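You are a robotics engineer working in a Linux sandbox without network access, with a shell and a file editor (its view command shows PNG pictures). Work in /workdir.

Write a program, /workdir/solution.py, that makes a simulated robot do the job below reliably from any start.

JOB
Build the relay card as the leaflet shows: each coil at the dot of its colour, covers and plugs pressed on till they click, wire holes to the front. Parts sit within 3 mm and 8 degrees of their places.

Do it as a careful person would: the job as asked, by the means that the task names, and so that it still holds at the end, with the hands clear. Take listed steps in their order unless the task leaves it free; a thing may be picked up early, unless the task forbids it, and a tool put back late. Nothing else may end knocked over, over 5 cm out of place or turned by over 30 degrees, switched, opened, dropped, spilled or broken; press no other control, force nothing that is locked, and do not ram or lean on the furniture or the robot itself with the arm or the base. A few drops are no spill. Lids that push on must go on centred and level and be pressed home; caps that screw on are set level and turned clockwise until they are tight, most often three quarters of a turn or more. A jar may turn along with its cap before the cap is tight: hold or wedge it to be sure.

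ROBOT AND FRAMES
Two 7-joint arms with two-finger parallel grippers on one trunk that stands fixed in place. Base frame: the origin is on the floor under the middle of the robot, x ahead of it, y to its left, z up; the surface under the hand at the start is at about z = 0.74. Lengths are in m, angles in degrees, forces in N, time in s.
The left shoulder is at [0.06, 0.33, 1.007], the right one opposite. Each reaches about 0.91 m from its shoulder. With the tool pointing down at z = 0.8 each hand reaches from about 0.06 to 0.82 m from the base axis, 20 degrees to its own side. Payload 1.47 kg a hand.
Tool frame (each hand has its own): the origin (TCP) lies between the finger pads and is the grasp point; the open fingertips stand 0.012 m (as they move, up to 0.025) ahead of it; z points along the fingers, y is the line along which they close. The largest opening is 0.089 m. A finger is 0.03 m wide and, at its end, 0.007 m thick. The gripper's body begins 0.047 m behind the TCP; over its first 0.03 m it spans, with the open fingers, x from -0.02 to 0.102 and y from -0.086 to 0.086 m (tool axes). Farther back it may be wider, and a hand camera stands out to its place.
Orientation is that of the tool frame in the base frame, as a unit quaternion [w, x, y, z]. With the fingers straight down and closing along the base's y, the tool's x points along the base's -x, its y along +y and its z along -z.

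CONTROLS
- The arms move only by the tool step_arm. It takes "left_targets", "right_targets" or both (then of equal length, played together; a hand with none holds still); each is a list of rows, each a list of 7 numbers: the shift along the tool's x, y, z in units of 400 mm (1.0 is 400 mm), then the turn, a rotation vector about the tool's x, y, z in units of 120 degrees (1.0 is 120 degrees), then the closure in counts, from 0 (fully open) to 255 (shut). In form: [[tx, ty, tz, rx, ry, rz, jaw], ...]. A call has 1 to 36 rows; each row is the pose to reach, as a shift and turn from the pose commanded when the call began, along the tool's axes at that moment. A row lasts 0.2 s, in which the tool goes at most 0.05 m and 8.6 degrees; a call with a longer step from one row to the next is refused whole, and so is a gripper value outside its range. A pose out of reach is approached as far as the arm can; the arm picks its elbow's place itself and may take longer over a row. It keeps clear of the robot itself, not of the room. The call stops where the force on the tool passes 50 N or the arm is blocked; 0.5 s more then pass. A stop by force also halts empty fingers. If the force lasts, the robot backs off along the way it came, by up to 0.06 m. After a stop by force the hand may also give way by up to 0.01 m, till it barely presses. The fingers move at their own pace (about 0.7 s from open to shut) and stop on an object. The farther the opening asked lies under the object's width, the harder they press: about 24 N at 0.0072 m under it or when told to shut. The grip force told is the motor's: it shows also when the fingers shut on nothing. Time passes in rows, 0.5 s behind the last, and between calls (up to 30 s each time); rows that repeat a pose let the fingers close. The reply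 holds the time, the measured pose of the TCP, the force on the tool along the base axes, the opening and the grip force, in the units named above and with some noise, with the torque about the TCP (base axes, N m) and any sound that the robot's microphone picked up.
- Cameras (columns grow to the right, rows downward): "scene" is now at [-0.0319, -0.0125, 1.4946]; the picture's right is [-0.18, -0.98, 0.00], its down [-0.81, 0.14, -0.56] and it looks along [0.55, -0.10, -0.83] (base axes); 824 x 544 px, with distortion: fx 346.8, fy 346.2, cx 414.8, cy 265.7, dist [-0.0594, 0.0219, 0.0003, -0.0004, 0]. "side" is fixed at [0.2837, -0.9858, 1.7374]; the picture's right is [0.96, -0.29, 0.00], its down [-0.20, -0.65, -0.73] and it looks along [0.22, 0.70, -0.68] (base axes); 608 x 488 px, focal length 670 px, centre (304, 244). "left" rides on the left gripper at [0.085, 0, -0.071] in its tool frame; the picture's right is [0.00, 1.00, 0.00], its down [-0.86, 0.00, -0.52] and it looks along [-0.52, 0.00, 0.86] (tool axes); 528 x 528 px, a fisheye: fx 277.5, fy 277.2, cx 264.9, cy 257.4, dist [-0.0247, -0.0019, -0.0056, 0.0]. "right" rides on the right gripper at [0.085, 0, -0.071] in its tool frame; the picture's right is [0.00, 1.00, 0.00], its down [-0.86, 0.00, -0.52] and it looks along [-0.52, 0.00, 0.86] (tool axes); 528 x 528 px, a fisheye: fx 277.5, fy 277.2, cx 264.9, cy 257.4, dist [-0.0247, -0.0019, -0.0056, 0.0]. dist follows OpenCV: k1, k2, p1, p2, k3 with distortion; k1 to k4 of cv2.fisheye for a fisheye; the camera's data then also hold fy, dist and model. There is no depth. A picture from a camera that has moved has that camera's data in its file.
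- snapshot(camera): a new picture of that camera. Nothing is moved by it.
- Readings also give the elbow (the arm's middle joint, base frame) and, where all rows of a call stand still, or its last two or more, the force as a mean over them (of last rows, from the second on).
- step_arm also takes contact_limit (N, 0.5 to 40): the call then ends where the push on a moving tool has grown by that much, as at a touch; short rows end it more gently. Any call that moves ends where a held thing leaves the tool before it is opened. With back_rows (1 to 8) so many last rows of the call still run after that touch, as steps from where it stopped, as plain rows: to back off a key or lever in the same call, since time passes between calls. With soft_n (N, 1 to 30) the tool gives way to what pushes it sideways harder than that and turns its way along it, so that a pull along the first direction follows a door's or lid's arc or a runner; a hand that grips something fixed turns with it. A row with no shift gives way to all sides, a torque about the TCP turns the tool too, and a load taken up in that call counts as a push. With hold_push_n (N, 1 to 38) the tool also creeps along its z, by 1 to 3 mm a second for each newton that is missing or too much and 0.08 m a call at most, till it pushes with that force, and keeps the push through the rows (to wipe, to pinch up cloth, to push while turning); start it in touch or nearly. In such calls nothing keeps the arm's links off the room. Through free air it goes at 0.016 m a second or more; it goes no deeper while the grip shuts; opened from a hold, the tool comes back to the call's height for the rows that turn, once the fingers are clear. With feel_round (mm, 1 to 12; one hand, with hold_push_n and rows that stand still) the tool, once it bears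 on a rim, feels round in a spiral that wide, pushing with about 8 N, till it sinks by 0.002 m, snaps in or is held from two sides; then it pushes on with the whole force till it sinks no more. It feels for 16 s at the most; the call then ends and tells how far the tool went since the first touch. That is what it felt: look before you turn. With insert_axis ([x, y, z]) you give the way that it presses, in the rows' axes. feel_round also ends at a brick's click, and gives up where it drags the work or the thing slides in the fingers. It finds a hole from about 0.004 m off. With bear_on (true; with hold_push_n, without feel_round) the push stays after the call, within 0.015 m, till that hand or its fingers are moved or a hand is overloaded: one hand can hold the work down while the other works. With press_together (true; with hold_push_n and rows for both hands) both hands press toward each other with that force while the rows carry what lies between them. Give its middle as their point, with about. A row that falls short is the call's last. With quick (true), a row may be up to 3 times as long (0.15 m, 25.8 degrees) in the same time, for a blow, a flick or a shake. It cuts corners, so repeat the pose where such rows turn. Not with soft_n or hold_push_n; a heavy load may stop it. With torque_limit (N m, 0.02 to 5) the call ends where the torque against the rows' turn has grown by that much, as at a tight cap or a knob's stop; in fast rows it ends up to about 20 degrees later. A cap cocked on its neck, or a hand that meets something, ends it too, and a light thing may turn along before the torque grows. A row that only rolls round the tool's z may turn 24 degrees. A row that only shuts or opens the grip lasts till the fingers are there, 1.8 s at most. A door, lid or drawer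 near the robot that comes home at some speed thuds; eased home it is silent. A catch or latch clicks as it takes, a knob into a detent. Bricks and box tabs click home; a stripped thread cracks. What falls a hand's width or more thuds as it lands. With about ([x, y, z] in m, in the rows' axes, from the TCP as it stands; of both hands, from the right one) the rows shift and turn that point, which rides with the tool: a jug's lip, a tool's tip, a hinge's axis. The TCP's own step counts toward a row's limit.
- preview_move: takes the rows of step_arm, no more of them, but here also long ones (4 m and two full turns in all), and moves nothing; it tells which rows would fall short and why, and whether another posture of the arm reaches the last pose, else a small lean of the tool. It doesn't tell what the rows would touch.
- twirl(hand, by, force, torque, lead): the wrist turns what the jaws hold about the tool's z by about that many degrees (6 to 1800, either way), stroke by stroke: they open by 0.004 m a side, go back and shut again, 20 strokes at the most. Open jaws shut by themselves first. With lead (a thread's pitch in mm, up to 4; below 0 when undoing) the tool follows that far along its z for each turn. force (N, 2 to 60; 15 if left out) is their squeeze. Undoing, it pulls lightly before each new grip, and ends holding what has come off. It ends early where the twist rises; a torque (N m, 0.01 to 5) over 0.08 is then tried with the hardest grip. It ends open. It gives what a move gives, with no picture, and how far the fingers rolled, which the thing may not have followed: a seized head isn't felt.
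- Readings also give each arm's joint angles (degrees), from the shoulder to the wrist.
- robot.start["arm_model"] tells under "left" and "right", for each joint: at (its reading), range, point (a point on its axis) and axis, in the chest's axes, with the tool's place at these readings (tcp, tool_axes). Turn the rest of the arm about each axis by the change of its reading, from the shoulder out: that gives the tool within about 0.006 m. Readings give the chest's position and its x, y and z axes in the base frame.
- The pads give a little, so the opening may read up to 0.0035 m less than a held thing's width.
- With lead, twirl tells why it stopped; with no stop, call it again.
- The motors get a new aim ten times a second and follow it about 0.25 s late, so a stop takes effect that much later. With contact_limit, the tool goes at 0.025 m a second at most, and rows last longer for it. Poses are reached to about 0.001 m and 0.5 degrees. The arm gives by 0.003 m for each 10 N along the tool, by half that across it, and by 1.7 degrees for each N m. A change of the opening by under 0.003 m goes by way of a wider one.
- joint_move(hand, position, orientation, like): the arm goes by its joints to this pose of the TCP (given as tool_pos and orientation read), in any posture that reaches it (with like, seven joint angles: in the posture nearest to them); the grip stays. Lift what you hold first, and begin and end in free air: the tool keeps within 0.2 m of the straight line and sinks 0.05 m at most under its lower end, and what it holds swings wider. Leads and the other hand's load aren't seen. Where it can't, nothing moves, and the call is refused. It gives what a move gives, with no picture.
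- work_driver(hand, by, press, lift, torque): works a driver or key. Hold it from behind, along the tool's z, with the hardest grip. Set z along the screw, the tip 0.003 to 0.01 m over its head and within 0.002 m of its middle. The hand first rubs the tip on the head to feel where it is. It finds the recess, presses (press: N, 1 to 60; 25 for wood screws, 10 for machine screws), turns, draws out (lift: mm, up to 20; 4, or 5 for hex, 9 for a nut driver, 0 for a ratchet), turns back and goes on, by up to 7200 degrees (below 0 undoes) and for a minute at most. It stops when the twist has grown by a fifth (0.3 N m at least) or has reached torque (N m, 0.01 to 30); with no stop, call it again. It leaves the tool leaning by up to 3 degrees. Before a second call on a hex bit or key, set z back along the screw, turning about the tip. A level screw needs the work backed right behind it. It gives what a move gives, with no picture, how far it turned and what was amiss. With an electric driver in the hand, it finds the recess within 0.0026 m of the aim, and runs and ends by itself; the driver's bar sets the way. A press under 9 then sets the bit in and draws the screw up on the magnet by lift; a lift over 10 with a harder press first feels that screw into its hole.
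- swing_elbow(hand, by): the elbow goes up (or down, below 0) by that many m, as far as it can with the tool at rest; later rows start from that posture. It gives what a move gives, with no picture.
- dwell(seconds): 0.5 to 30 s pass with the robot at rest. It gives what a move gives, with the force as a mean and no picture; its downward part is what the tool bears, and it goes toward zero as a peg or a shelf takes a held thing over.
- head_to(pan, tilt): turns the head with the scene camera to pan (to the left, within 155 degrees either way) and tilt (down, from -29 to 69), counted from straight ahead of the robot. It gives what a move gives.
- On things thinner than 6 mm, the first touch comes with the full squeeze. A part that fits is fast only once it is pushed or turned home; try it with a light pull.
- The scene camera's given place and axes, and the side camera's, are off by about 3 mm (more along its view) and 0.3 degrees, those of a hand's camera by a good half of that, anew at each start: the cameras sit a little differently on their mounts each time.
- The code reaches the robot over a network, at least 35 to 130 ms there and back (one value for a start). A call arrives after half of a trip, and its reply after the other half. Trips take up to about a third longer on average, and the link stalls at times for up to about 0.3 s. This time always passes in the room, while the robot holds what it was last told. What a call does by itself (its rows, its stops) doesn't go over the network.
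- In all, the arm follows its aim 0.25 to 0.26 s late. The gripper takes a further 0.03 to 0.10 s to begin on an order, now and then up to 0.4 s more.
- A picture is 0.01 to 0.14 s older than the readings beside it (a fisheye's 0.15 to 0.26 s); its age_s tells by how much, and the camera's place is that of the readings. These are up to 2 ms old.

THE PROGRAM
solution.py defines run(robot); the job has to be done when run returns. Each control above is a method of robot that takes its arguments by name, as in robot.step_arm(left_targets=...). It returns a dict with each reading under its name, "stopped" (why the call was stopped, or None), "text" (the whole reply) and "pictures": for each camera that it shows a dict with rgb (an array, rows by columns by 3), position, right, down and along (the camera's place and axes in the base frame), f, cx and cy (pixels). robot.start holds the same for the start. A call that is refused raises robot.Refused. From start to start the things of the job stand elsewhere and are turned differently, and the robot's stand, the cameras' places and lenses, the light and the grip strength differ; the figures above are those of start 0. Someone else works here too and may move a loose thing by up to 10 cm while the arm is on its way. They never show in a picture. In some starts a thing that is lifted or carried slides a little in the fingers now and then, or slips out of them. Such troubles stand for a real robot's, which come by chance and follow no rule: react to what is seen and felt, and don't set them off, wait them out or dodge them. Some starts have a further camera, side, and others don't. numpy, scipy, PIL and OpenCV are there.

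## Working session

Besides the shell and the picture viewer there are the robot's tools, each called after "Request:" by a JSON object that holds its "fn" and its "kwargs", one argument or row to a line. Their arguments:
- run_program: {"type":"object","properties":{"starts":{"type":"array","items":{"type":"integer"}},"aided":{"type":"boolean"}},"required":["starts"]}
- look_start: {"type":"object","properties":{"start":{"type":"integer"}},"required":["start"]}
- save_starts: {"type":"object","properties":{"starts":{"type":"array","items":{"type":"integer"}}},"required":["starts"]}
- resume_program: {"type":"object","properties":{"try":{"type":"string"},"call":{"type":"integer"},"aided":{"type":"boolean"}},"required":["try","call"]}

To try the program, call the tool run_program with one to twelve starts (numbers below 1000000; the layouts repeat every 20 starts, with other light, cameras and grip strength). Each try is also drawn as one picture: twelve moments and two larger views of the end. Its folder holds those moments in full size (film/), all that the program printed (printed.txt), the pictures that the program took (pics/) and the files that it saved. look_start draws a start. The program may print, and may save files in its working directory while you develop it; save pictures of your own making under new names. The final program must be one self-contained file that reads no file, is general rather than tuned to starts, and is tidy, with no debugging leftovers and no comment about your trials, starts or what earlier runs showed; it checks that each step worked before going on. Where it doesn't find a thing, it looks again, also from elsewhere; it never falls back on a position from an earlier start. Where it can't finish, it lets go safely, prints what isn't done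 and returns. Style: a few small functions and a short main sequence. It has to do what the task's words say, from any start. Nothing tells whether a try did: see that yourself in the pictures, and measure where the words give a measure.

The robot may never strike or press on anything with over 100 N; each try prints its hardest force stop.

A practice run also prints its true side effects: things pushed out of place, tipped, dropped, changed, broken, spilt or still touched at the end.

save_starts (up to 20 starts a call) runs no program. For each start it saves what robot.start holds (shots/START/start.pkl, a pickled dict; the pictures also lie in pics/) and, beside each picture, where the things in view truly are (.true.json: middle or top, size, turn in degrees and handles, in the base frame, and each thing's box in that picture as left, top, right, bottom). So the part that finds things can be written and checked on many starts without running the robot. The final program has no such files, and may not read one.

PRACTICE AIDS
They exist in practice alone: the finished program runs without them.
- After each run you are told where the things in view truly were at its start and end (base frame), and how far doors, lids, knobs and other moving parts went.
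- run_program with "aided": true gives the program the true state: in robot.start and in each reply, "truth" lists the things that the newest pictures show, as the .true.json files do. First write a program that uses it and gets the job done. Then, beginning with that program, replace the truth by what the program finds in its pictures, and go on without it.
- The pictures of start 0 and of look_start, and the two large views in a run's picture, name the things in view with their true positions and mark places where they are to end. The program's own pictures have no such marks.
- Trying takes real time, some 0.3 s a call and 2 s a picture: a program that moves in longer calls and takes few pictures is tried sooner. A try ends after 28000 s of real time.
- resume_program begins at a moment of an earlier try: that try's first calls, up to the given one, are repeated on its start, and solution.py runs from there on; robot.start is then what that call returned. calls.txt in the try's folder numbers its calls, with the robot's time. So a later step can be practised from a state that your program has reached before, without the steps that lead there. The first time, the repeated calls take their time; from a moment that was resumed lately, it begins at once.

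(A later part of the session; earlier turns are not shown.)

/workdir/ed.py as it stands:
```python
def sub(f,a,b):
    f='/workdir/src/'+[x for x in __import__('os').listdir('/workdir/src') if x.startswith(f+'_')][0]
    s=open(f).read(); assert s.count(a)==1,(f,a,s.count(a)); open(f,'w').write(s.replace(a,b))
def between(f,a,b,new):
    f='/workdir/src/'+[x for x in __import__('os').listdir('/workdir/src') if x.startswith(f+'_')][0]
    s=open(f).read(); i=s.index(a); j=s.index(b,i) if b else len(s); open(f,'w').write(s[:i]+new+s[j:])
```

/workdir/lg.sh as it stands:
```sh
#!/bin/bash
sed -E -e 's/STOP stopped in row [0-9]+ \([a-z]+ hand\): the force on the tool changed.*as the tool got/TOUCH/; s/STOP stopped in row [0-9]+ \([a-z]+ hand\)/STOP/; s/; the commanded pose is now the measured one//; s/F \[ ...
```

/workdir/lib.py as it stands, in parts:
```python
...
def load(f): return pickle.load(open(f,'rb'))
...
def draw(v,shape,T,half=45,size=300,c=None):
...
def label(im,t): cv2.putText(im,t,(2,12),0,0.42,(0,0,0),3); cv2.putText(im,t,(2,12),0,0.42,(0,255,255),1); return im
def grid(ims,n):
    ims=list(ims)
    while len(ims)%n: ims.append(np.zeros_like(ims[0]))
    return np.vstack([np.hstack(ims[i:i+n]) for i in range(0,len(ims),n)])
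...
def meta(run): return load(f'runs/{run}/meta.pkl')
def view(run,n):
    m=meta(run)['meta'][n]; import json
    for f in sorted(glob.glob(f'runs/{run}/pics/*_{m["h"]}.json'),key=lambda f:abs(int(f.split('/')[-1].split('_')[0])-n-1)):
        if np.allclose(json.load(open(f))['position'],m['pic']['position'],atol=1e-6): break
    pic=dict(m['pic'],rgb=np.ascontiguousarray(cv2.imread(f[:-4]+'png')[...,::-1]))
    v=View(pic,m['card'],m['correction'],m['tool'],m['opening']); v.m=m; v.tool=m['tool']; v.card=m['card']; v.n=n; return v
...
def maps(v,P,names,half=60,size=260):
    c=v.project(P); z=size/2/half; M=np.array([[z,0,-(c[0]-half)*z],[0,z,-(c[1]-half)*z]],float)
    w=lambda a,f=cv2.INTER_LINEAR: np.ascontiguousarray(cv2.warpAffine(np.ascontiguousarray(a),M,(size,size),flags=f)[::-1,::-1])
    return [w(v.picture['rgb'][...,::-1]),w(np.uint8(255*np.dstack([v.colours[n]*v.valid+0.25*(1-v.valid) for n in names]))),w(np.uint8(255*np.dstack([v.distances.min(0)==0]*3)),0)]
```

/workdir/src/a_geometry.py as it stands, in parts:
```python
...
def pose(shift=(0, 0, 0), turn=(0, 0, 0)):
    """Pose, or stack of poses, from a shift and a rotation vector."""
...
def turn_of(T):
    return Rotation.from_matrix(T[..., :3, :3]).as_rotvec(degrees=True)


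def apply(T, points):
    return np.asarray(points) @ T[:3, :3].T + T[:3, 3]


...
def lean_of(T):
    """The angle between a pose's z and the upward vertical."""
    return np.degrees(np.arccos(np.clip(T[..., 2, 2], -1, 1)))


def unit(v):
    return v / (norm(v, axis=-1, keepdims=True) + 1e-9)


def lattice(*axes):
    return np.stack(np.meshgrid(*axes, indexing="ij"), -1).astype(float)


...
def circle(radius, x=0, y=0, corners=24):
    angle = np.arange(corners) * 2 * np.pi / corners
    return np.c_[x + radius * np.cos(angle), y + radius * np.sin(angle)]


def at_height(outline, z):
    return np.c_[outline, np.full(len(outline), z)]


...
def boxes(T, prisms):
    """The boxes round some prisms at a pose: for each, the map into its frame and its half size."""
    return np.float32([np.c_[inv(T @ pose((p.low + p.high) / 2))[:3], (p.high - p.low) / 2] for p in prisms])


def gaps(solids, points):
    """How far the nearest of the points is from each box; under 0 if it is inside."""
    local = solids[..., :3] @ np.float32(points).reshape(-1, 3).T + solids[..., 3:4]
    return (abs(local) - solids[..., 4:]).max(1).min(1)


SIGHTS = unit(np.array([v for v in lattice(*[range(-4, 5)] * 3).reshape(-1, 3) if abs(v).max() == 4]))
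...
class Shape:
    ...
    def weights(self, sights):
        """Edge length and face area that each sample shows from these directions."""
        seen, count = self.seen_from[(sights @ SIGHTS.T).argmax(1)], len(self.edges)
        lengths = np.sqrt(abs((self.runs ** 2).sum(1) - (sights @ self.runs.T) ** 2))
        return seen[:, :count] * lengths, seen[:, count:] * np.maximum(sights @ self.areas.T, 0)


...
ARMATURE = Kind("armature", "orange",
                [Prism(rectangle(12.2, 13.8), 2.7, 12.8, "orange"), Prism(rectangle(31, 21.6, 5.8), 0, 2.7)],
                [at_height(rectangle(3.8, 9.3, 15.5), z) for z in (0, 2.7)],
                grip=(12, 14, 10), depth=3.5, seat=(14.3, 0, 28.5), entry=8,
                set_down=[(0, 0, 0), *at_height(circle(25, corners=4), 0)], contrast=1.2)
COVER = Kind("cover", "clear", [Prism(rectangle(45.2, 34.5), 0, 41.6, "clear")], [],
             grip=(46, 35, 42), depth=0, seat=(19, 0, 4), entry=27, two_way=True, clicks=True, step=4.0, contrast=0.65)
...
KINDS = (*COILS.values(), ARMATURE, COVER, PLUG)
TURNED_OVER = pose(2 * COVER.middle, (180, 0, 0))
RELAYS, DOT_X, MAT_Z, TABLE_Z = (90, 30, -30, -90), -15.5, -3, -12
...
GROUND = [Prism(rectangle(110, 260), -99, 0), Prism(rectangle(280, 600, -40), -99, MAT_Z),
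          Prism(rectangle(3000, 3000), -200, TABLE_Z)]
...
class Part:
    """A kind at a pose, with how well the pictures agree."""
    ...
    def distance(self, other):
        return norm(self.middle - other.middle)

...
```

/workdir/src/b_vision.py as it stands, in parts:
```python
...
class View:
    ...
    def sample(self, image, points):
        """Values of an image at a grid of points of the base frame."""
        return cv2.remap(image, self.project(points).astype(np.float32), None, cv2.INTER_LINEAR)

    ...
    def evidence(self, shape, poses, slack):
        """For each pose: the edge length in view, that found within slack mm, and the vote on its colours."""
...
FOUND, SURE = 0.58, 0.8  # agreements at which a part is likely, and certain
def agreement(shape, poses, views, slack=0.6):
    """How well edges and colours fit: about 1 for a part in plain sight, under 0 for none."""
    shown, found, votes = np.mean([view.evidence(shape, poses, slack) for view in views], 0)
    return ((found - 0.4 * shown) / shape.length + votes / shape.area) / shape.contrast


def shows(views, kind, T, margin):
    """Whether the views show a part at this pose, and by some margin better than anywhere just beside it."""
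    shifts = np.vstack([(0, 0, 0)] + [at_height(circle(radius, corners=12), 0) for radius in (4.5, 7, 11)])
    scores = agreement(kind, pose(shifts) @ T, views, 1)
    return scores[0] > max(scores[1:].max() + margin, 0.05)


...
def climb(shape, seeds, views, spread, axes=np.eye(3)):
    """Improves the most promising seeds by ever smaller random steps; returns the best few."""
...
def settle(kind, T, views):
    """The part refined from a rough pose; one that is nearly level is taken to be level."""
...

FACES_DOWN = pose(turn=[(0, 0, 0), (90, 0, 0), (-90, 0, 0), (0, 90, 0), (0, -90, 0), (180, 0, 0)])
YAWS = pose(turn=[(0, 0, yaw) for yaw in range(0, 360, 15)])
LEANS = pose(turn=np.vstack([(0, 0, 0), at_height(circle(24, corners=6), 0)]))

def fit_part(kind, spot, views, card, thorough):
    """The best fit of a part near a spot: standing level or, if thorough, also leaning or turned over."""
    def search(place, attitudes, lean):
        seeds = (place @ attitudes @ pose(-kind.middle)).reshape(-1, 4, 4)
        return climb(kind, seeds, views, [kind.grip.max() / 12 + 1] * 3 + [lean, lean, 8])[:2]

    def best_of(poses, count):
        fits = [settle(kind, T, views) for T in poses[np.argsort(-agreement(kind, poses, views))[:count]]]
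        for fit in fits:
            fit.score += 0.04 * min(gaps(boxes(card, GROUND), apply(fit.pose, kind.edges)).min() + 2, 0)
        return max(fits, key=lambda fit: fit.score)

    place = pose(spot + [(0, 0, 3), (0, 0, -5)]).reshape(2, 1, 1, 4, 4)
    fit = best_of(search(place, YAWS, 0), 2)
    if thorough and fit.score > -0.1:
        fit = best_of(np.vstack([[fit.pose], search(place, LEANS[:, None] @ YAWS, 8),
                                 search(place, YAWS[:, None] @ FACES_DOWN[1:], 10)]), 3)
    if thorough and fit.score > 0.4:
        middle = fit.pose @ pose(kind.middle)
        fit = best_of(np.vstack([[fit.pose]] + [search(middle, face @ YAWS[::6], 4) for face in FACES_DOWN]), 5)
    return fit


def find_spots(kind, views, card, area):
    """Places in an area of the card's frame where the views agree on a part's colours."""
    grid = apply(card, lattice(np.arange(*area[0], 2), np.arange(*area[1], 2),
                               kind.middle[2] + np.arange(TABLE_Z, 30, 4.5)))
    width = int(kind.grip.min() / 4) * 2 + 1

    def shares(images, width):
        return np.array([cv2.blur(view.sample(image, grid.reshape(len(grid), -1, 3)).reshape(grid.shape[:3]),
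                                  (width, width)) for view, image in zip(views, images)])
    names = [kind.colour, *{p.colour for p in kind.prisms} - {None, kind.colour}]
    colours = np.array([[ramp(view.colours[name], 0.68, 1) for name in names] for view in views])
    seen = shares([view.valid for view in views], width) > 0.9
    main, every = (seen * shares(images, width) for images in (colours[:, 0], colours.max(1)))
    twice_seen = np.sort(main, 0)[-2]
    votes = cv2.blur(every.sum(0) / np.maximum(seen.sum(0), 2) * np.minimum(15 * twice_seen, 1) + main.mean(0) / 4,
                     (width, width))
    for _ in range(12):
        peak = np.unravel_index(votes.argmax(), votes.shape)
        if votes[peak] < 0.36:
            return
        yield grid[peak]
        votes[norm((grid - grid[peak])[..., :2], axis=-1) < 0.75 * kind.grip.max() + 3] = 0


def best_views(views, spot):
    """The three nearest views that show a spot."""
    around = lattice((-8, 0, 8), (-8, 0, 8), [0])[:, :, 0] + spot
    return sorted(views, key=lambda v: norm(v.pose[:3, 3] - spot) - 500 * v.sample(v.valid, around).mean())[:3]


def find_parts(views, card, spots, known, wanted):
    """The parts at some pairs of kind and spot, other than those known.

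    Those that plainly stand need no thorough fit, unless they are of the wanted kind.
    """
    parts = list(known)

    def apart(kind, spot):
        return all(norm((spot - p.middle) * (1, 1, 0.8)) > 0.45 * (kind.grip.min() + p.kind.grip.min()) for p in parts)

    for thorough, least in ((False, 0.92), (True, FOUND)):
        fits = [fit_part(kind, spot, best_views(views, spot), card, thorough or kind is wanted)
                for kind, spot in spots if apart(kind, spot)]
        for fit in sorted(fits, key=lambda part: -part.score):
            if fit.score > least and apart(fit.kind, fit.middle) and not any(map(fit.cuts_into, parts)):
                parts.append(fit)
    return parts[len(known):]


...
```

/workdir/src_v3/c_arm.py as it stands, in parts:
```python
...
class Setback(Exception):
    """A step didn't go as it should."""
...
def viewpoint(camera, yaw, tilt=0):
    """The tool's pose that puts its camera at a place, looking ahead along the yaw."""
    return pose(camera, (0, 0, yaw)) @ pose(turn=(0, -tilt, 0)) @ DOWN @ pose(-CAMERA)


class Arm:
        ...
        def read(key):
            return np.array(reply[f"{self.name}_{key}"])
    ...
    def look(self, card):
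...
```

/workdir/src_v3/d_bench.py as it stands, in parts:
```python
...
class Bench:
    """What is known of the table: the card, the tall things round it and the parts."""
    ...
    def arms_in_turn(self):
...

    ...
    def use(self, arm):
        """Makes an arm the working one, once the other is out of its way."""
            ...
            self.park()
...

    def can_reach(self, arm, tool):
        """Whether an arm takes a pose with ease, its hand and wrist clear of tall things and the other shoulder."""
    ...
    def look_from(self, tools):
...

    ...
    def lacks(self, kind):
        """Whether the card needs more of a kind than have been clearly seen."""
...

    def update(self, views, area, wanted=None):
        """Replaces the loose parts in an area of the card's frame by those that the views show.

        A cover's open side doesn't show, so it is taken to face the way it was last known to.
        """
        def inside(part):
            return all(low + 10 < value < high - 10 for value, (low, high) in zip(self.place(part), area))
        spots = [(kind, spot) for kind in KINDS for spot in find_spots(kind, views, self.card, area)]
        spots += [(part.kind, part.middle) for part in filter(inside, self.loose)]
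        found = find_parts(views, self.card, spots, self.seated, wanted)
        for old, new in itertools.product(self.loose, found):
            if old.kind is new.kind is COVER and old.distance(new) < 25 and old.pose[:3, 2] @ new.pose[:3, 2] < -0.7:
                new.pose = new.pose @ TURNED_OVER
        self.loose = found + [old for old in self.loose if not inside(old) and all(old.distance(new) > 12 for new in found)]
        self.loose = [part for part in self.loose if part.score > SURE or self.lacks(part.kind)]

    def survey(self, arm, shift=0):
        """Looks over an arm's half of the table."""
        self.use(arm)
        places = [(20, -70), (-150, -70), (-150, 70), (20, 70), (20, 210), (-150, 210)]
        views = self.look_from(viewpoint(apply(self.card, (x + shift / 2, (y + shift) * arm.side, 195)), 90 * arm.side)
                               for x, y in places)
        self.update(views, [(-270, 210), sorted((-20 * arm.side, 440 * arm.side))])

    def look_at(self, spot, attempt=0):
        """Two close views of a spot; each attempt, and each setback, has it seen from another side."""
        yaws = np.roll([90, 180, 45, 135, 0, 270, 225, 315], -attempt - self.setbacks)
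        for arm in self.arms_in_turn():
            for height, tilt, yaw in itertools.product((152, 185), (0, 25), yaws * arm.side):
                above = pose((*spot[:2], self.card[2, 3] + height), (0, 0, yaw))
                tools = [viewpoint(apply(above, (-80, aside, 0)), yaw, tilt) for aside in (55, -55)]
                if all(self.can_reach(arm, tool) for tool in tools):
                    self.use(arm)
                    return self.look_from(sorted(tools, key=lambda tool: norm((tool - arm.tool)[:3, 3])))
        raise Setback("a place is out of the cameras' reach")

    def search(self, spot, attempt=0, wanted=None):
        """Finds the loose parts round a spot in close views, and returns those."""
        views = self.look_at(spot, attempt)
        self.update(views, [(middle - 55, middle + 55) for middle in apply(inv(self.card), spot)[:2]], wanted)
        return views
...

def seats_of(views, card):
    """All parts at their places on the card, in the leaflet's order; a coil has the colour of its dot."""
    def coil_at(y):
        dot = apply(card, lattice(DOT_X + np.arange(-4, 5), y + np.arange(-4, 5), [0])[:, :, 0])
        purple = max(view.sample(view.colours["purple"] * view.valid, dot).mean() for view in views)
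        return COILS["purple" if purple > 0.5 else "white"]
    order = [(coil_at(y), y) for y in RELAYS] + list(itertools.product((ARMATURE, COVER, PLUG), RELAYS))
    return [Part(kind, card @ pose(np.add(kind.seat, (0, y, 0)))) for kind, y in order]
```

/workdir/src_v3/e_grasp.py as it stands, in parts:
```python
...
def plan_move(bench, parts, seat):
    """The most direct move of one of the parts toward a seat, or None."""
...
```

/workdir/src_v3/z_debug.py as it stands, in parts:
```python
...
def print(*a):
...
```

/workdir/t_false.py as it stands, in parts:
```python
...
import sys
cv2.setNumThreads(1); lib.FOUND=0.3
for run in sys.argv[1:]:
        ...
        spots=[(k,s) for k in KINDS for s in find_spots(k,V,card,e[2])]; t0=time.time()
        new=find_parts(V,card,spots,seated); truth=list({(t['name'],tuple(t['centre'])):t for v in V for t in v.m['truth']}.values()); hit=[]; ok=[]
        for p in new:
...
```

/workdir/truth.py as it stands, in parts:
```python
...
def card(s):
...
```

```bash
cd /workdir && ./lg.sh 010_start40 | sed -n '/^ 756 /,/^ 843 /p' | grep -vE "^ [0-9]+ |shows.*True" | cut -c1-230; cat > t_cov.py <<'E'
from lib import *
ims=[]; run='010_start40'; K=ARMATURE
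def P(*a): 
    T=pose(a[:3]); T[:3,:3]=Rotation.from_euler('ZYX',a[3:],degrees=True).as_matrix(); return T
for ns,Q in [([337,340,343,346],P(87.3,274.8,8.4,-51.5,.5,115.3)),([435,438,441,444],P(129.7,271.1,-.9,-154.3,.1,111.3)),([666,669,672,675],P(-135.2,14.4,8,-.4,.1,112.4))]:
    for n in ns:
        v=view(run,n); T=v.card@Q; s,f,c=[float(x[0]) for x in v.evidence(K,T,0.6)]
        m=maps(v,apply(T,K.middle),['orange']*3,half=45,size=190)
        label(m[0],f'{n} s{s/K.length:.2f} f{f/K.length:.2f} c{c/K.area:.2f}'); ims+=m+[draw(v,K,T,45,190)]
cv2.imwrite('v/cov1.png',grid(ims,8))
E
python t_cov.py
```

```text
> update [v753 v756] [armature(-135.2 14.4 8.0|-0.4 0.1 112.4)0.71] n 16 cpu4.6
> plan_move -> [armature(-135.2 14.4 8.0|-0.4 0.1 112.4)0.71 left G[3.5 (5.8 20.2 2.3|-90.0 75.0 -180.0) w31.0 o43] (-135.0 17.8 7.8|0.0 0 90.0) False] cpu4.8
> pick -> (7.5 5.8 -18.8|-90.0 0 104.7) cpu0.3
> sink over 3.2
> set_down -> None cpu0.1
> plan_move -> [armature(-135.0 17.8 7.8|0.0 0 90.0)1.00 left G[4.8 (5.8 19.4 20.1|-90.0 -45.0 0) w31.0 o43] (-135.0 13.3 1.6|0.0 0 25.0) False] cpu3.0
> update [v778 v781] [] n 15 cpu0.8
> update [v784 v787] [armature(-134.3 13.6 7.7|-0.8 0.5 111.0)0.72] n 16 cpu3.0
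> plan_move -> [armature(-134.3 13.6 7.7|-0.8 0.5 111.0)0.72 right G[29.4 (5.8 26.2 17.1|-90.0 -60.0 0) w31.0 o43] (-135.0 13.3 1.6|0.0 0 25.0) False] cpu2.5
> pick -> (-2.2 -5.8 -31.0|90.0 0 60.3) cpu0.4
> sink over 3.3
> set_down -> None cpu0.1
> plan_move -> [armature(-135.0 13.3 1.6|0.0 0 25.0)1.00 left G[1.3 (0 0 30.5|0.0 0 0) w13.8 o26] (14.3 -90.0 28.5|0 0 0.0) True] cpu0.6
> update [v811 v814] [armature(-134.6 16.0 -3.0|0.0 0 0)0.99] n 16 cpu3.5
> plan_move -> [armature(-134.6 16.0 -3.0|0.0 0 0)0.99 left G[0.0 (0 0 29.0|0.0 0 0) w13.8 o26] (14.3 -90.0 28.5|0 0 0.0) True] cpu0.1
> pick -> (0.4 0 -30.0|0.0 -0.1 0) cpu0.5
> sink over -0.3
> insert -> home cpu0.0
```

View /workdir/v/cov1.png

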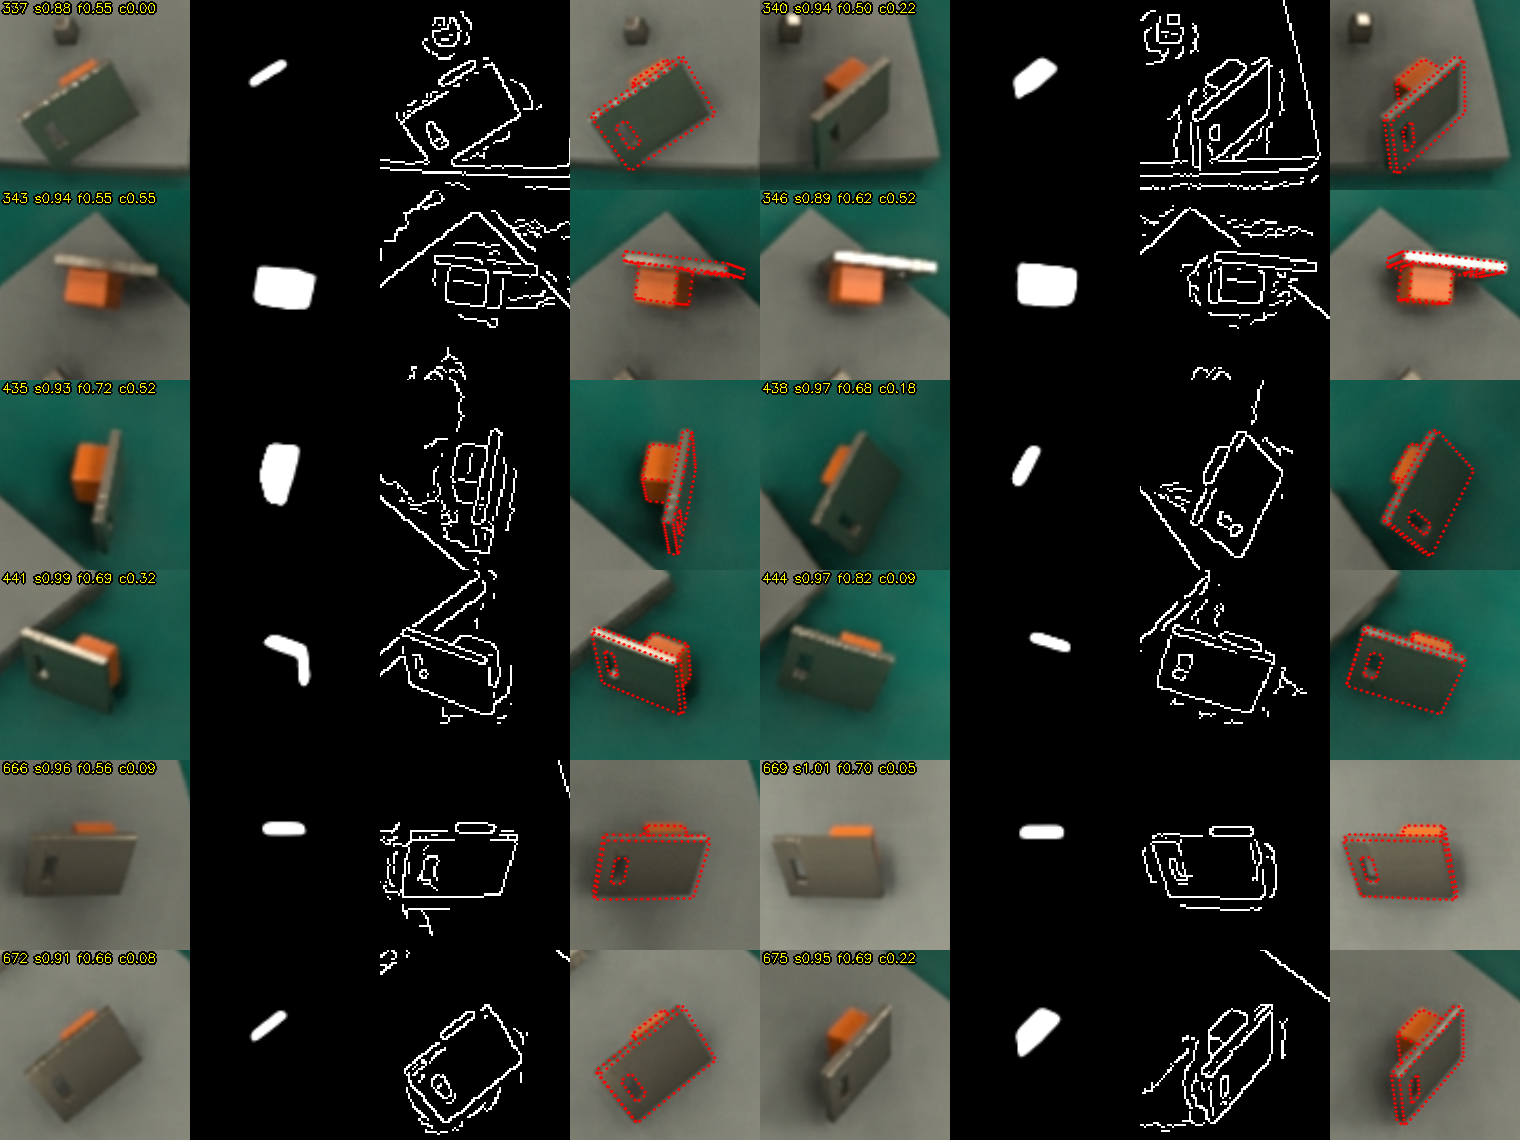

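```bash
cd /workdir && ./lg.sh 010_start47 | sed -n '1,/^ 375 /p' | grep -E "update \[v[0-9]+ v[0-9]+ v|PRINT|False$" | sed -E 's/(cover|plug|[a-z]+ coil)\([^)]*\)[0-9.]+ ?//g' | cut -c1-330; echo; ./lg.sh 010_start48 | grep -B7 "STOP.*left the tool" | cut -c1-170;  echo; ./lg.sh 010_start58 | sed -n '/^== 306/,/^ 348 /p' | grep -vE "snap|^ 3(2[4-9]|[34].) " | cut -c1-250
```

```text
> update [v35 v38 v41 v44 v47 v50] [armature(-173.9 -89.5 -3.7|-134.9 0 0)0.99 armature(-131.6 21.4 -3.3|8.2 0 0)0.89 ] n 10 cpu46.7
> update [v55 v58 v61 v64 v67 v70] [armature(-165.3 325.9 -12.3|40.0 0 0)1.06 armature(-131.0 21.1 -4.0|8.8 0 0)1.00 armature(-166.1 146.7 -4.3|-102.0 0 0)0.98 ] n 16 cpu49.5
> shows [v177] armature (-165.2 326.2 -13.1|40.0 0 0) -0.95 -0.44 False
PRINT Setback: the armature is no longer where it was.
> update [v198 v201 v204 v207 v210 v213] [armature(-130.8 21.2 -4.0|8.9 0 0)1.02 armature(-166.2 146.7 -4.2|-102.2 0 0)0.99] n 15 cpu27.6
> update [v218 v221 v224 v227 v230 v233] [armature(-174.4 -89.4 -4.2|-134.9 0 0)0.97 armature(-131.5 21.5 -3.4|8.7 0 0)0.90 ] n 15 cpu51.1
PRINT Setback: no armature is in sight.
> update [v355 v358 v361 v364 v367 v370] [armature(-131.6 392.8 -12.2|36.5 0 0)0.89] n 16 cpu24.4

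 405 771s r s (-127.1 -42.6 32.3|123.5 -0.2 0.1) w29.8 g0 {'cont': 4} 
 406 snap right
> shows [v406] plug (-127.2 -41.8 -2.9|123.4 0 0.0) 0.84 0.60 True
 407 773s r s (-127.0 -42.5 32.4|123.5 -0.2 0.1) w18.0 g28 
 408 775s r s (-126.5 -42.3 52.0|123.5 -0.1 0.1) w18.0 g28 {'cont': 12} 
> pick -> (0.6 0 -35.4|0 0.2 0) cpu0.4
 409 776s r s (-125.4 -40.2 91.6|123.5 -0.2 0.1) w18.0 g28 
 410 780s r j (-64.6 44.2 100.3|-79.5 0 -0.2) F [-0.5 1. 0.2] w0.0 g23 J[43, -2, -4, 140, 0, 42, -62] d77 STOP stopped (right hand): the held thing left the tool
--
 569 snap right
> shows [v569] plug (-114.8 -103.3 4.3|0.2 90.0 0) 0.92 0.46 True
 570 1138s r s (-97.5 -103.0 26.6|0.2 0.1 0.2) w17.9 g28 
 571 1140s r s (-97.4 -103.4 46.7|0.2 0 0.2) w17.9 g28 {'cont': 12} 
> pick -> (-17.3 0 -22.4|0 89.9 0) cpu0.5
 572 1141s r s (-99.2 -101.1 82.1|0.2 0.1 0.2) F [ 0.2 -1.3 -0.1] w17.9 g28 
 573 1142s r j (-135.1 10.3 81.9|0.3 0 -0.2) w0.4 g23 J[42, -13, 1, 156, 0, 38, -138] d1 
 574 1143s r s (-135.2 10.1 81.6|0.2 0.1 -0.2) F [-0.4 1.3 -0.4] w0.4 g23 STOP: the held thing left the tool

== 306 fill cover(19.0 90.0 4.0|0.0 0 0.0)1.00
> plan_move -> [cover(49.7 -259.9 -2.6|-1.0 0 0)1.21 right G[0.0 (0 0 45.0|0.0 0 0) w34.5 o46] (19.0 90.0 4.0|0.0 0 0.0) True] cpu0.2
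 307 544s l j (-90.3 400.1 247.7|90.2 -0.1 0.1) w26.0 g0 J[-25, -30, -2, 139, -1, 70, -116] d2 
 308 546s l s (-89.6 399.8 247.8|90.0 -0.1 0.1) w0.2 g22 
 309 547s r j (-5.2 -264.4 80.9|-89.8 0 0.0) w0.2 g22 J[18, 0, 3, 142, 0, 38, -69] d3 
 310 548s r s (-4.9 -264.8 81.2|-89.8 0.1 0.1) w0.2 g22 
 312 550s r j (105.5 -265.3 80.4|-89.8 0.2 0) w0.2 g22 J[15, 17, 1, 119, 0, 44, -73] d1 
 313 551s r s (105.2 -265.1 80.7|-89.8 0.1 0.1) w0.2 g22 
> update [v311 v314] [cover(50.2 -259.9 -2.9|-0.2 0 0)1.42] n 16 cpu5.1
> plan_move -> [cover(50.2 -259.9 -2.9|-0.2 0 0)1.42 right G[0.0 (0 0 45.0|0.0 0 0) w34.5 o46] (19.0 90.0 4.0|0.0 0 0.0) True] cpu0.0
 315 559s r j (50.1 -259.7 89.3|-0.1 0 0.1) w0.2 g22 J[16, 8, 4, 130, -1, 42, -160] d4 
 316 560s r s (50.0 -259.6 89.2|-0.2 0 0.1) w46.0 g0 
> shows [v317] cover (50.2 -260.0 -3.0|-0.2 0 0) 1.20 0.45 True
 318 562s r s (50.0 -260.5 66.8|-0.2 0 0) w46.0 g0 {'cont': 4} 
 319 564s r s (50.7 -260.2 62.1|-0.1 0 0.1) F [ 1. -1.1 0. ] w46.0 g0 {'cont': 4} TOUCH
 320 565s r s (49.8 -260.3 62.2|-0.2 0 0.1) w46.0 g0 
 321 565s r s (49.8 -260.3 62.2|-0.1 0 0.1) w46.0 g0 
 322 566s r s (50.1 -260.2 87.3|-0.1 0 0.1) w46.0 g0 
 323 568s r s (50.2 -259.8 109.1|-0.1 0 0.1) w46.0 g0 
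PRINT Setback: something is in the way to the cover.
> shows [v327 v330] armature (14.0 90.2 29.0|-0.6 0 0) 1.08 0.59 True
> shows [v327 v330] armature (13.8 29.4 28.7|-0.2 0 0) 0.87 0.36 True
> shows [v327 v330] armature (13.0 -30.6 27.6|-1.4 0 0) 1.01 0.41 True
> shows [v327 v330] armature (13.8 -90.0 28.4|-1.4 0 0) 0.51 0.26 True
```

```bash
cd /workdir && cat > t_lie.py <<'E'
from lib import *
import lib,re,warnings; warnings.simplefilter('ignore')
run='010_start40'; K=ARMATURE
def P(*a): 
    T=pose(a[:3]); T[:3,:3]=Rotation.from_euler('ZYX',a[3:],degrees=True).as_matrix(); return T
src=open('src/b_vision.py').read(); i=src.index('def find_spots'); exec(src[i:src.index('def best_views')].replace('< 0.36','< 0.03').replace('yield grid[peak]','yield grid[peak],votes[peak]').replace('kind.faintest','0.03'))
print('top',[(k.name,round(k.weights(SIGHTS[SIGHTS[:,2]>.7])[1].sum(1).mean()/k.area,2)) for k in KINDS])
for e in meta(run)['events']:
    if e[0]!='update' or not 270<e[1][0]<800: continue
    n=e[1][0]; Q=P(87.3,274.8,8.4,-51.5,.5,115.3) if n<360 else P(129.7,271.1,-.9,-154.3,.1,111.3) if n<660 else P(-135.2,14.4,8,-.4,.1,112.4)
    if not all(lo<u<hi for u,(lo,hi) in zip(Q[:2,3],e[2])): continue
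    V=[view(run,n) for n in e[1]]; card=V[0].card; T=card@Q; mid=apply(T,K.middle)
    sp=list(find_spots(K,V,card,e[2])); near=[(s,v) for s,v in sp if norm((s-mid)[:2])<20]
    out=''
    if near:
        s=near[0][0]; B=best_views(V,s); f0=fit_part(K,s,B,card,False); f=fit_part(K,s,B,card,True)
        a=np.mean([K.weights(unit(apply(inv(T),v.pose[:3,3]))[None])[1].sum()/K.area for v in B])
        out='off %s up %.2f fit %.2f true %.2f a %.2f err %.0f deg'%((s-mid).round(),f0.score,f.score,settle(K,T,B).score,a,norm(turn_of(f.pose@inv(T))))
    print(n,len(V),'vote',[round(float(v),2) for s,v in near][:2],'others',[round(float(v),2) for s,v in sp if norm((s-mid)[:2])>=20],out,flush=True)
E
python t_lie.py
```

```text
top [('white coil', np.float64(1.0)), ('purple coil', np.float64(1.13)), ('armature', np.float64(1.5)), ('cover', np.float64(0.95)), ('plug', np.float64(0.88))]
279 6 vote [1.08, 0.75] others [1.08, 1.02, 0.65, 0.49, 0.47, 0.46, 0.43, 0.4] off [ 0. -0. -0.] up 0.50 fit 0.78 true 0.77 a 1.23 err 0 deg
337 2 vote [0.46, 0.1] others [0.04] off [-5. -3.  4.] up -0.35 fit -0.35 true 0.43 a 0.33 err 115 deg
343 2 vote [1.08, 0.39] others [0.06, 0.05] off [-1. -1. -0.] up 0.31 fit 0.69 true 0.64 a 1.13 err 93 deg
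377 6 vote [0.55, 0.36] others [1.09, 1.03, 0.6, 0.4, 0.34, 0.3, 0.27, 0.25, 0.23, 0.22] off [-3.  4.  4.] up 0.02 fit 0.59 true 0.59 a 0.81 err 2 deg
435 2 vote [0.68, 0.16] others [0.06, 0.03] off [-4.  2.  8.] up 0.01 fit 0.58 true 0.58 a 0.72 err 1 deg
441 2 vote [0.43, 0.09] others [0.04] off [-2.  4.  4.] up -0.23 fit -0.23 true 0.50 a 0.42 err 111 deg
460 6 vote [0.47, 0.36] others [1.08, 1.03, 0.75, 0.57, 0.5, 0.47, 0.34, 0.33, 0.33, 0.31] off [-3.  4.  4.] up -0.28 fit -0.28 true 0.41 a 0.63 err 108 deg
537 6 vote [0.53, 0.41] others [1.05, 1.03, 0.63, 0.48, 0.47, 0.46, 0.36, 0.35, 0.32, 0.3] off [-3.  4.  4.] up -0.10 fit -0.10 true 0.48 a 0.68 err 108 deg
586 6 vote [0.56, 0.34] others [1.1, 1.02, 0.59, 0.41, 0.35, 0.31, 0.29, 0.24, 0.23] off [-3.  2.  4.] up 0.06 fit 0.60 true 0.60 a 0.81 err 2 deg
644 2 vote [1.05, 0.43] others [0.08, 0.08] off [-0.  0. -1.] up 0.35 fit 0.73 true 0.73 a 1.10 err 0 deg
666 2 vote [0.41, 0.27] others [] off [ -1. -12.  -5.] up -0.49 fit -0.49 true 0.29 a 0.23 err 141 deg
672 2 vote [0.5, 0.14] others [0.03] off [ 1. -4.  9.] up -0.22 fit -0.22 true 0.44 a 0.40 err 112 deg
697 6 vote [0.81] others [1.08, 1.03, 0.75, 0.56, 0.46, 0.44, 0.41, 0.35, 0.33, 0.32, 0.29] off [ 1. -3.  4.] up 0.09 fit 0.50 true 0.49 a 0.75 err 1 deg
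717 6 vote [0.6, 0.19] others [1.02, 0.59, 0.53, 0.44, 0.36, 0.35, 0.34, 0.24, 0.24, 0.16] off [-1. -5.  4.] up 0.13 fit 0.62 true 0.62 a 0.78 err 1 deg
753 2 vote [0.99, 0.38] others [0.03] off [ 1. -3.  4.] up 0.28 fit 0.71 true 0.71 a 1.10 err 0 deg
778 2 vote [0.51, 0.15] others [0.03] off [ 3. -4.  9.] up -0.19 fit -0.19 true 0.45 a 0.40 err 120 deg
784 2 vote [1.09, 0.56] others [0.08, 0.08] off [ 1.  2. -5.] up 0.35 fit 0.72 true 0.66 a 1.20 err 2 deg
```

```bash
cd /workdir && python - <<'E'
from ed import *
between('b','def fit_part','def find_spots','''def fit_part(kind, spot, views, card, thorough):
    """The best fit of a part near a spot: standing level or, if thorough, also leaning or turned over."""
    def search(place, attitudes, lean):
        seeds = (place @ attitudes @ pose(-kind.middle)).reshape(-1, 4, 4)
        return climb(kind, seeds, views, [kind.grip.max() / 12 + 1] * 3 + [lean, lean, 8])[:2]

    def best_of(poses, count):
        fits = [settle(kind, T, views) for T in poses[np.argsort(-agreement(kind, poses, views))[:count]]]
        for fit in fits:
            fit.score += 0.04 * min(gaps(boxes(card, GROUND), apply(fit.pose, kind.edges)).min() + 2, 0)
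        return max(fits, key=lambda fit: fit.score)

    place = pose(spot + [(0, 0, 3), (0, 0, -5)]).reshape(2, 1, 1, 4, 4)
    fit = best_of(search(place, YAWS, 0), 2)
    if thorough and (fit.score > -0.1 or kind is ARMATURE):
        fit = best_of(np.vstack([[fit.pose], search(place, LEANS[:, None] @ YAWS, 8),
                                 search(place, YAWS[:, None] @ TOPPLED, 10)]), 3)
    if thorough and fit.score * allowance(fit, views) > 0.4:
        middle = fit.pose @ pose(kind.middle)
        fit = best_of(np.vstack([[fit.pose]] + [search(middle, face @ YAWS[::6], 4) for face in FACES_DOWN]), 5)
    return Part(kind, fit.pose, fit.score * allowance(fit, views))


''')
sub('b','''FACES_DOWN = pose(''','''def allowance(part, views):
    """A factor that makes up for the colour that a toppled part hides from the views."""
    kind, sights = part.kind, unit(apply(inv(part.pose), [view.pose[:3, 3] for view in views]))
    usual, shown = (kind.weights(s)[1].sum(1).mean() + kind.area for s in (SIGHTS[SIGHTS[:, 2] > 0.7], sights))
    return max(usual / shown, 1)


FACES_DOWN = pose(''')
sub('b','''YAWS = pose(''','''TOPPLED = np.vstack([pose(turn=at_height(circle(lean, corners=4), 0)) for lean in (90, 115, 150)] + [FACES_DOWN[5:]])
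YAWS = pose(''')
sub('b','for _ in range(12):','for _ in range(16):')
sub('b','< 0.36:','< 0.32:')
between('b','def best_views','def find_parts','''def best_views(views, spot):
    """The three nearest views that show a spot, and any that are about as near as the nearest."""
    around = lattice((-8, 0, 8), (-8, 0, 8), [0])[:, :, 0] + spot
    costs = [norm(view.pose[:3, 3] - spot) - 500 * view.sample(view.valid, around).mean() for view in views]
    return [view for view, cost in zip(views, costs) if cost <= max(*sorted(costs)[:3], min(costs) + 25)]


''')
between('d','    def update(','def seats_of','''    def update(self, views, area, wanted=None):
        """Replaces the loose parts in an area of the card's frame by those that the views show.

        A cover's open side doesn't show, so it is taken to face the way it was last known to.
        """
        def inside(part):
            return all(low + 10 < value < high - 10 for value, (low, high) in zip(self.place(part), area))
        expected = [part for part in self.loose if inside(part) and part is not wanted] + ([wanted] if wanted else [])
        spots = [(kind, spot) for kind in KINDS for spot in find_spots(kind, views, self.card, area)]
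        spots += [(part.kind, part.middle) for part in expected]
        found = find_parts(views, self.card, spots, self.seated, wanted and wanted.kind)
        for old, new in itertools.product(expected, found):
            if old.kind is new.kind is COVER and old.distance(new) < 25 and old.pose[:3, 2] @ new.pose[:3, 2] < -0.7:
                new.pose = new.pose @ TURNED_OVER
        self.loose = found + [old for old in self.loose
                              if not inside(old) and all(old.distance(new) > 12 for new in found)]
        self.loose = [part for part in self.loose if part.score > SURE or self.lacks(part.kind)]

    def survey(self, arm):
        """Looks over an arm's half of the table, from other places after each setback."""
        self.use(arm)
        shift = (0, 40, -30)[self.setbacks % 3]
        places = [(20, -70), (-150, -70), (-150, 70), (20, 70), (20, 200), (-150, 200), (-150, 310), (20, 310)]
        views = self.look_from(viewpoint(apply(self.card, (x + shift / 2, (y + shift) * arm.side, 195)), 90 * arm.side)
                               for x, y in places)
        self.update(views, [(-320, 240), sorted((-20 * arm.side, 480 * arm.side))])

    def looks_at(self, spot):
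        """Yields pairs of close views of a spot, each from another side, and in another order after each setback."""
        yaws = np.roll([90, 180, 270, 0, 135, 225, 315, 45], -self.setbacks)
        for arm, height, tilt, yaw in itertools.product(self.arms_in_turn(), (152, 185), (0, 25), yaws):
            above = pose((*spot[:2], self.card[2, 3] + height), (0, 0, yaw * arm.side))
            tools = [viewpoint(apply(above, (-80, aside, 0)), yaw * arm.side, tilt) for aside in (55, -55)]
            if all(self.can_reach(arm, tool) for tool in tools):
                self.use(arm)
                yield self.look_from(sorted(tools, key=lambda tool: norm((tool - arm.tool)[:3, 3])))

    def area_round(self, spot):
        return [(middle - 55, middle + 55) for middle in apply(inv(self.card), spot)[:2]]

    def measure(self, part):
        """A loose part as close views show it now, and those views. A doubtful or toppled one gets more of them."""
        views, seen = [], None
        for pair in itertools.islice(self.looks_at(part.middle), 3):
            views += pair
            self.update(views, self.area_round(part.middle), part)
            seen = min((other for other in self.loose if other.kind is part.kind and part.distance(other) < 30),
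                       key=part.distance, default=None)
            if seen and seen.score > SURE and (lean_of(seen.pose) < 45 or len(views) > 2):
                break
        if not (views and seen):
            raise Setback(f"the {part.kind.name} is no longer where it was")
        return seen, views

    def inspect(self):
        """Checks the uppermost parts that no click holds; one not seen in its seat counts as missing."""
        views = [self.arm.look(self.card)]
        uppermost = {round(self.place(part)[1]): part for part in self.seated}
        for part in (part for part in uppermost.values() if not part.kind.clicks):
            for views in itertools.chain([views], itertools.islice(self.looks_at(part.middle), 3)):
                seen = settle(part.kind, part.pose, views)
                if (seen.score > 0.5 and shows(views, part.kind, seen.pose, 0.1) and part.distance(seen) < 2.5
                        and norm(turn_of(seen.pose @ inv(part.pose))) < 6):
                    break
            else:
                self.seated.remove(part)

    def take_stock(self):
        """After a setback: checks the card, then searches the table and between the relays for what is missing."""
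        self.inspect()
        for arm in self.arms_in_turn():
            if any(map(self.lacks, KINDS)):
                self.survey(arm)
        for spot in apply(self.card, [(15, y, 0) for y in (60, 0, -60)]):
            if any(map(self.lacks, KINDS)):
                for views in itertools.islice(self.looks_at(spot), 1):
                    self.update(views, self.area_round(spot))


''')
E
sed -i 's/< 0.36/< 0.32/' t_lie.py; sed -i 's/lib.FOUND=0.3/lib.FOUND=0.48/; s/find_parts(V,card,spots,seated)/find_parts(V,card,spots,seated,None)/; s/\]\[:6\]/][2:8]/' t_false.py
(python t_false.py 009_start32 009_start36 009_start39 009_start24 009_start29 > o1.txt 2>&1 &) ; python t_lie.py | sed -E 's/others \[[^]]*\]//'
```

```text
top [('white coil', np.float64(1.0)), ('purple coil', np.float64(1.13)), ('armature', np.float64(1.5)), ('cover', np.float64(0.95)), ('plug', np.float64(0.88))]
279 6 vote [1.08, 0.75]  off [ 0. -0. -0.] up 0.50 fit 0.87 true 0.77 a 1.23 err 0 deg
337 2 vote [0.46, 0.1]  off [-5. -3.  4.] up -0.36 fit 0.78 true 0.43 a 0.33 err 4 deg
343 2 vote [1.08, 0.39]  off [-1. -1. -0.] up 0.31 fit 0.80 true 0.64 a 1.13 err 93 deg
377 6 vote [0.55, 0.36]  off [-3.  4.  4.] up 0.02 fit 0.79 true 0.59 a 0.81 err 2 deg
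435 2 vote [0.68, 0.16]  off [-4.  2.  8.] up 0.01 fit 0.85 true 0.58 a 0.72 err 1 deg
441 2 vote [0.43, 0.09]  off [-2.  4.  4.] up -0.23 fit 0.88 true 0.50 a 0.42 err 1 deg
460 6 vote [0.47, 0.36]  off [-3.  4.  4.] up -0.28 fit 0.63 true 0.41 a 0.63 err 2 deg
537 6 vote [0.53, 0.41]  off [-3.  4.  4.] up -0.10 fit 0.71 true 0.48 a 0.68 err 2 deg
586 6 vote [0.56, 0.34]  off [-3.  2.  4.] up 0.06 fit 0.79 true 0.60 a 0.81 err 2 deg
644 2 vote [1.05, 0.43]  off [-0.  0. -1.] up 0.35 fit 0.87 true 0.73 a 1.10 err 0 deg
666 2 vote [0.41, 0.27]  off [ -1. -12.  -5.] up -0.49 fit -0.63 true 0.29 a 0.23 err 18 deg
672 2 vote [0.5, 0.14]  off [ 1. -4.  9.] up -0.22 fit 0.77 true 0.44 a 0.40 err 2 deg
697 6 vote [0.81, 0.27]  off [ 1. -3.  4.] up 0.09 fit 0.71 true 0.49 a 0.75 err 1 deg
717 6 vote [0.6, 0.19]  off [-1. -5.  4.] up 0.13 fit 0.83 true 0.62 a 0.78 err 1 deg
753 2 vote [0.99, 0.38]  off [ 1. -3.  4.] up 0.29 fit 0.85 true 0.71 a 1.10 err 0 deg
778 2 vote [0.51, 0.15]  off [ 3. -4.  9.] up -0.20 fit 0.81 true 0.45 a 0.40 err 2 deg
784 2 vote [1.09, 0.56]  off [ 1.  2. -5.] up 0.35 fit 0.81 true 0.66 a 1.20 err 2 deg
```

```bash
cd /workdir && cat > t_stage.py <<'E'
import os; os.environ['OMP_NUM_THREADS']=os.environ['OPENBLAS_NUM_THREADS']='1'
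from lib import *
import truth,sys,warnings; warnings.simplefilter('ignore')
class Fake:
    class Refused(Exception): pass
    def __init__(s,n): s.start=load(f'shots/{n}/start.pkl')
b=Bench(Fake(0)); b.card=pose(truth.card(0)); k=ARMATURE; seat=Part(k,b.card@pose(np.add(k.seat,(0,-90,0))))
for turn in [(111,0,0),(114,0,0),(0,-110,0),(180,0,0),(0,146,0)]:
  for dz in (0,-1):
    out=[]
    for yaw in (0,60,180):
        R=pose(turn=(0,0,yaw))@pose(turn=turn); p=Part(k,b.card@pose((-135,14,MAT_Z+dz-apply(R,k.edges)[:,2].min()))@R); b.loose=[p]; m=plan_move(b,[p],seat)
        out.append('NONE' if not m else '%s c%.0f w%.0f %d/%d>%d'%(m.arm.name[0],m.grasp.cost,m.grasp.width,180-lean_of(p.pose@m.grasp.tool),180-lean_of(m.goal@m.grasp.tool),lean_of(m.goal)))
    print(turn,dz,out,flush=True)
E
python t_stage.py
```

```text
(111, 0, 0) 0 ['l c28 w31 36/50>24', 'l c28 w31 36/50>24', 'l c29 w31 50/35>24']
(111, 0, 0) -1 ['l c28 w31 36/50>24', 'l c28 w31 36/50>24', 'l c29 w31 50/35>24']
(114, 0, 0) 0 ['l c28 w31 39/50>24', 'r c29 w31 54/35>24', 'l c29 w31 54/35>24']
(114, 0, 0) -1 ['r c29 w31 54/35>24', 'r c29 w31 54/35>24', 'l c29 w31 54/35>24']
(0, -110, 0) 0 ['l c29 w22 49/35>24', 'r c28 w22 34/50>24', 'l c29 w22 49/35>24']
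(0, -110, 0) -1 ['l c64 w22 49/35>24', 'r c62 w22 34/50>24', 'l c64 w22 49/35>24']
(180, 0, 0) 0 ['l c16 w22 45/45>89', 'l c32 w22 30/59>89', 'l c16 w22 45/45>89']
(180, 0, 0) -1 ['l c34 w22 45/45>89', 'l c32 w22 30/59>89', 'l c34 w22 45/45>89']
(0, 146, 0) 0 ['l c9 w22 25/30>89', 'l c9 w22 25/30>89', 'l c9 w22 25/30>89']
(0, 146, 0) -1 ['l c9 w22 25/30>89', 'l c9 w22 25/30>89', 'l c9 w22 25/30>89']
```

```bash
cd /workdir && pgrep -af t_false; cat o1.txt | tail -60; wc -l src/*.py; cat build.sh
```

```text
009_start32 139 37 spots 31s ar1.02 pu1.00 ar1.00 pu0.93 ar0.83 wh0.79 ar0.78
009_start32 159 35 spots 29s co1.21 co1.05 co1.03 co1.01 pl0.92 pl0.92 pl0.88 pl0.85
009_start32 295 32 spots 34s ar1.03 ar0.91 ar0.87 ar0.84
  228 src/a_geometry.py
  362 src/b_vision.py
  136 src/c_arm.py
  181 src/d_bench.py
  131 src/e_grasp.py
  163 src/f_job.py
   84 src/z_debug.py
 1285 total
#!/bin/bash
cd /workdir; if [ "$1" = final ]; then cat src/[a-y]_*.py > solution.py; else cat src/*.py > solution.py; fi; python -m py_compile solution.py && wc -l solution.py
```

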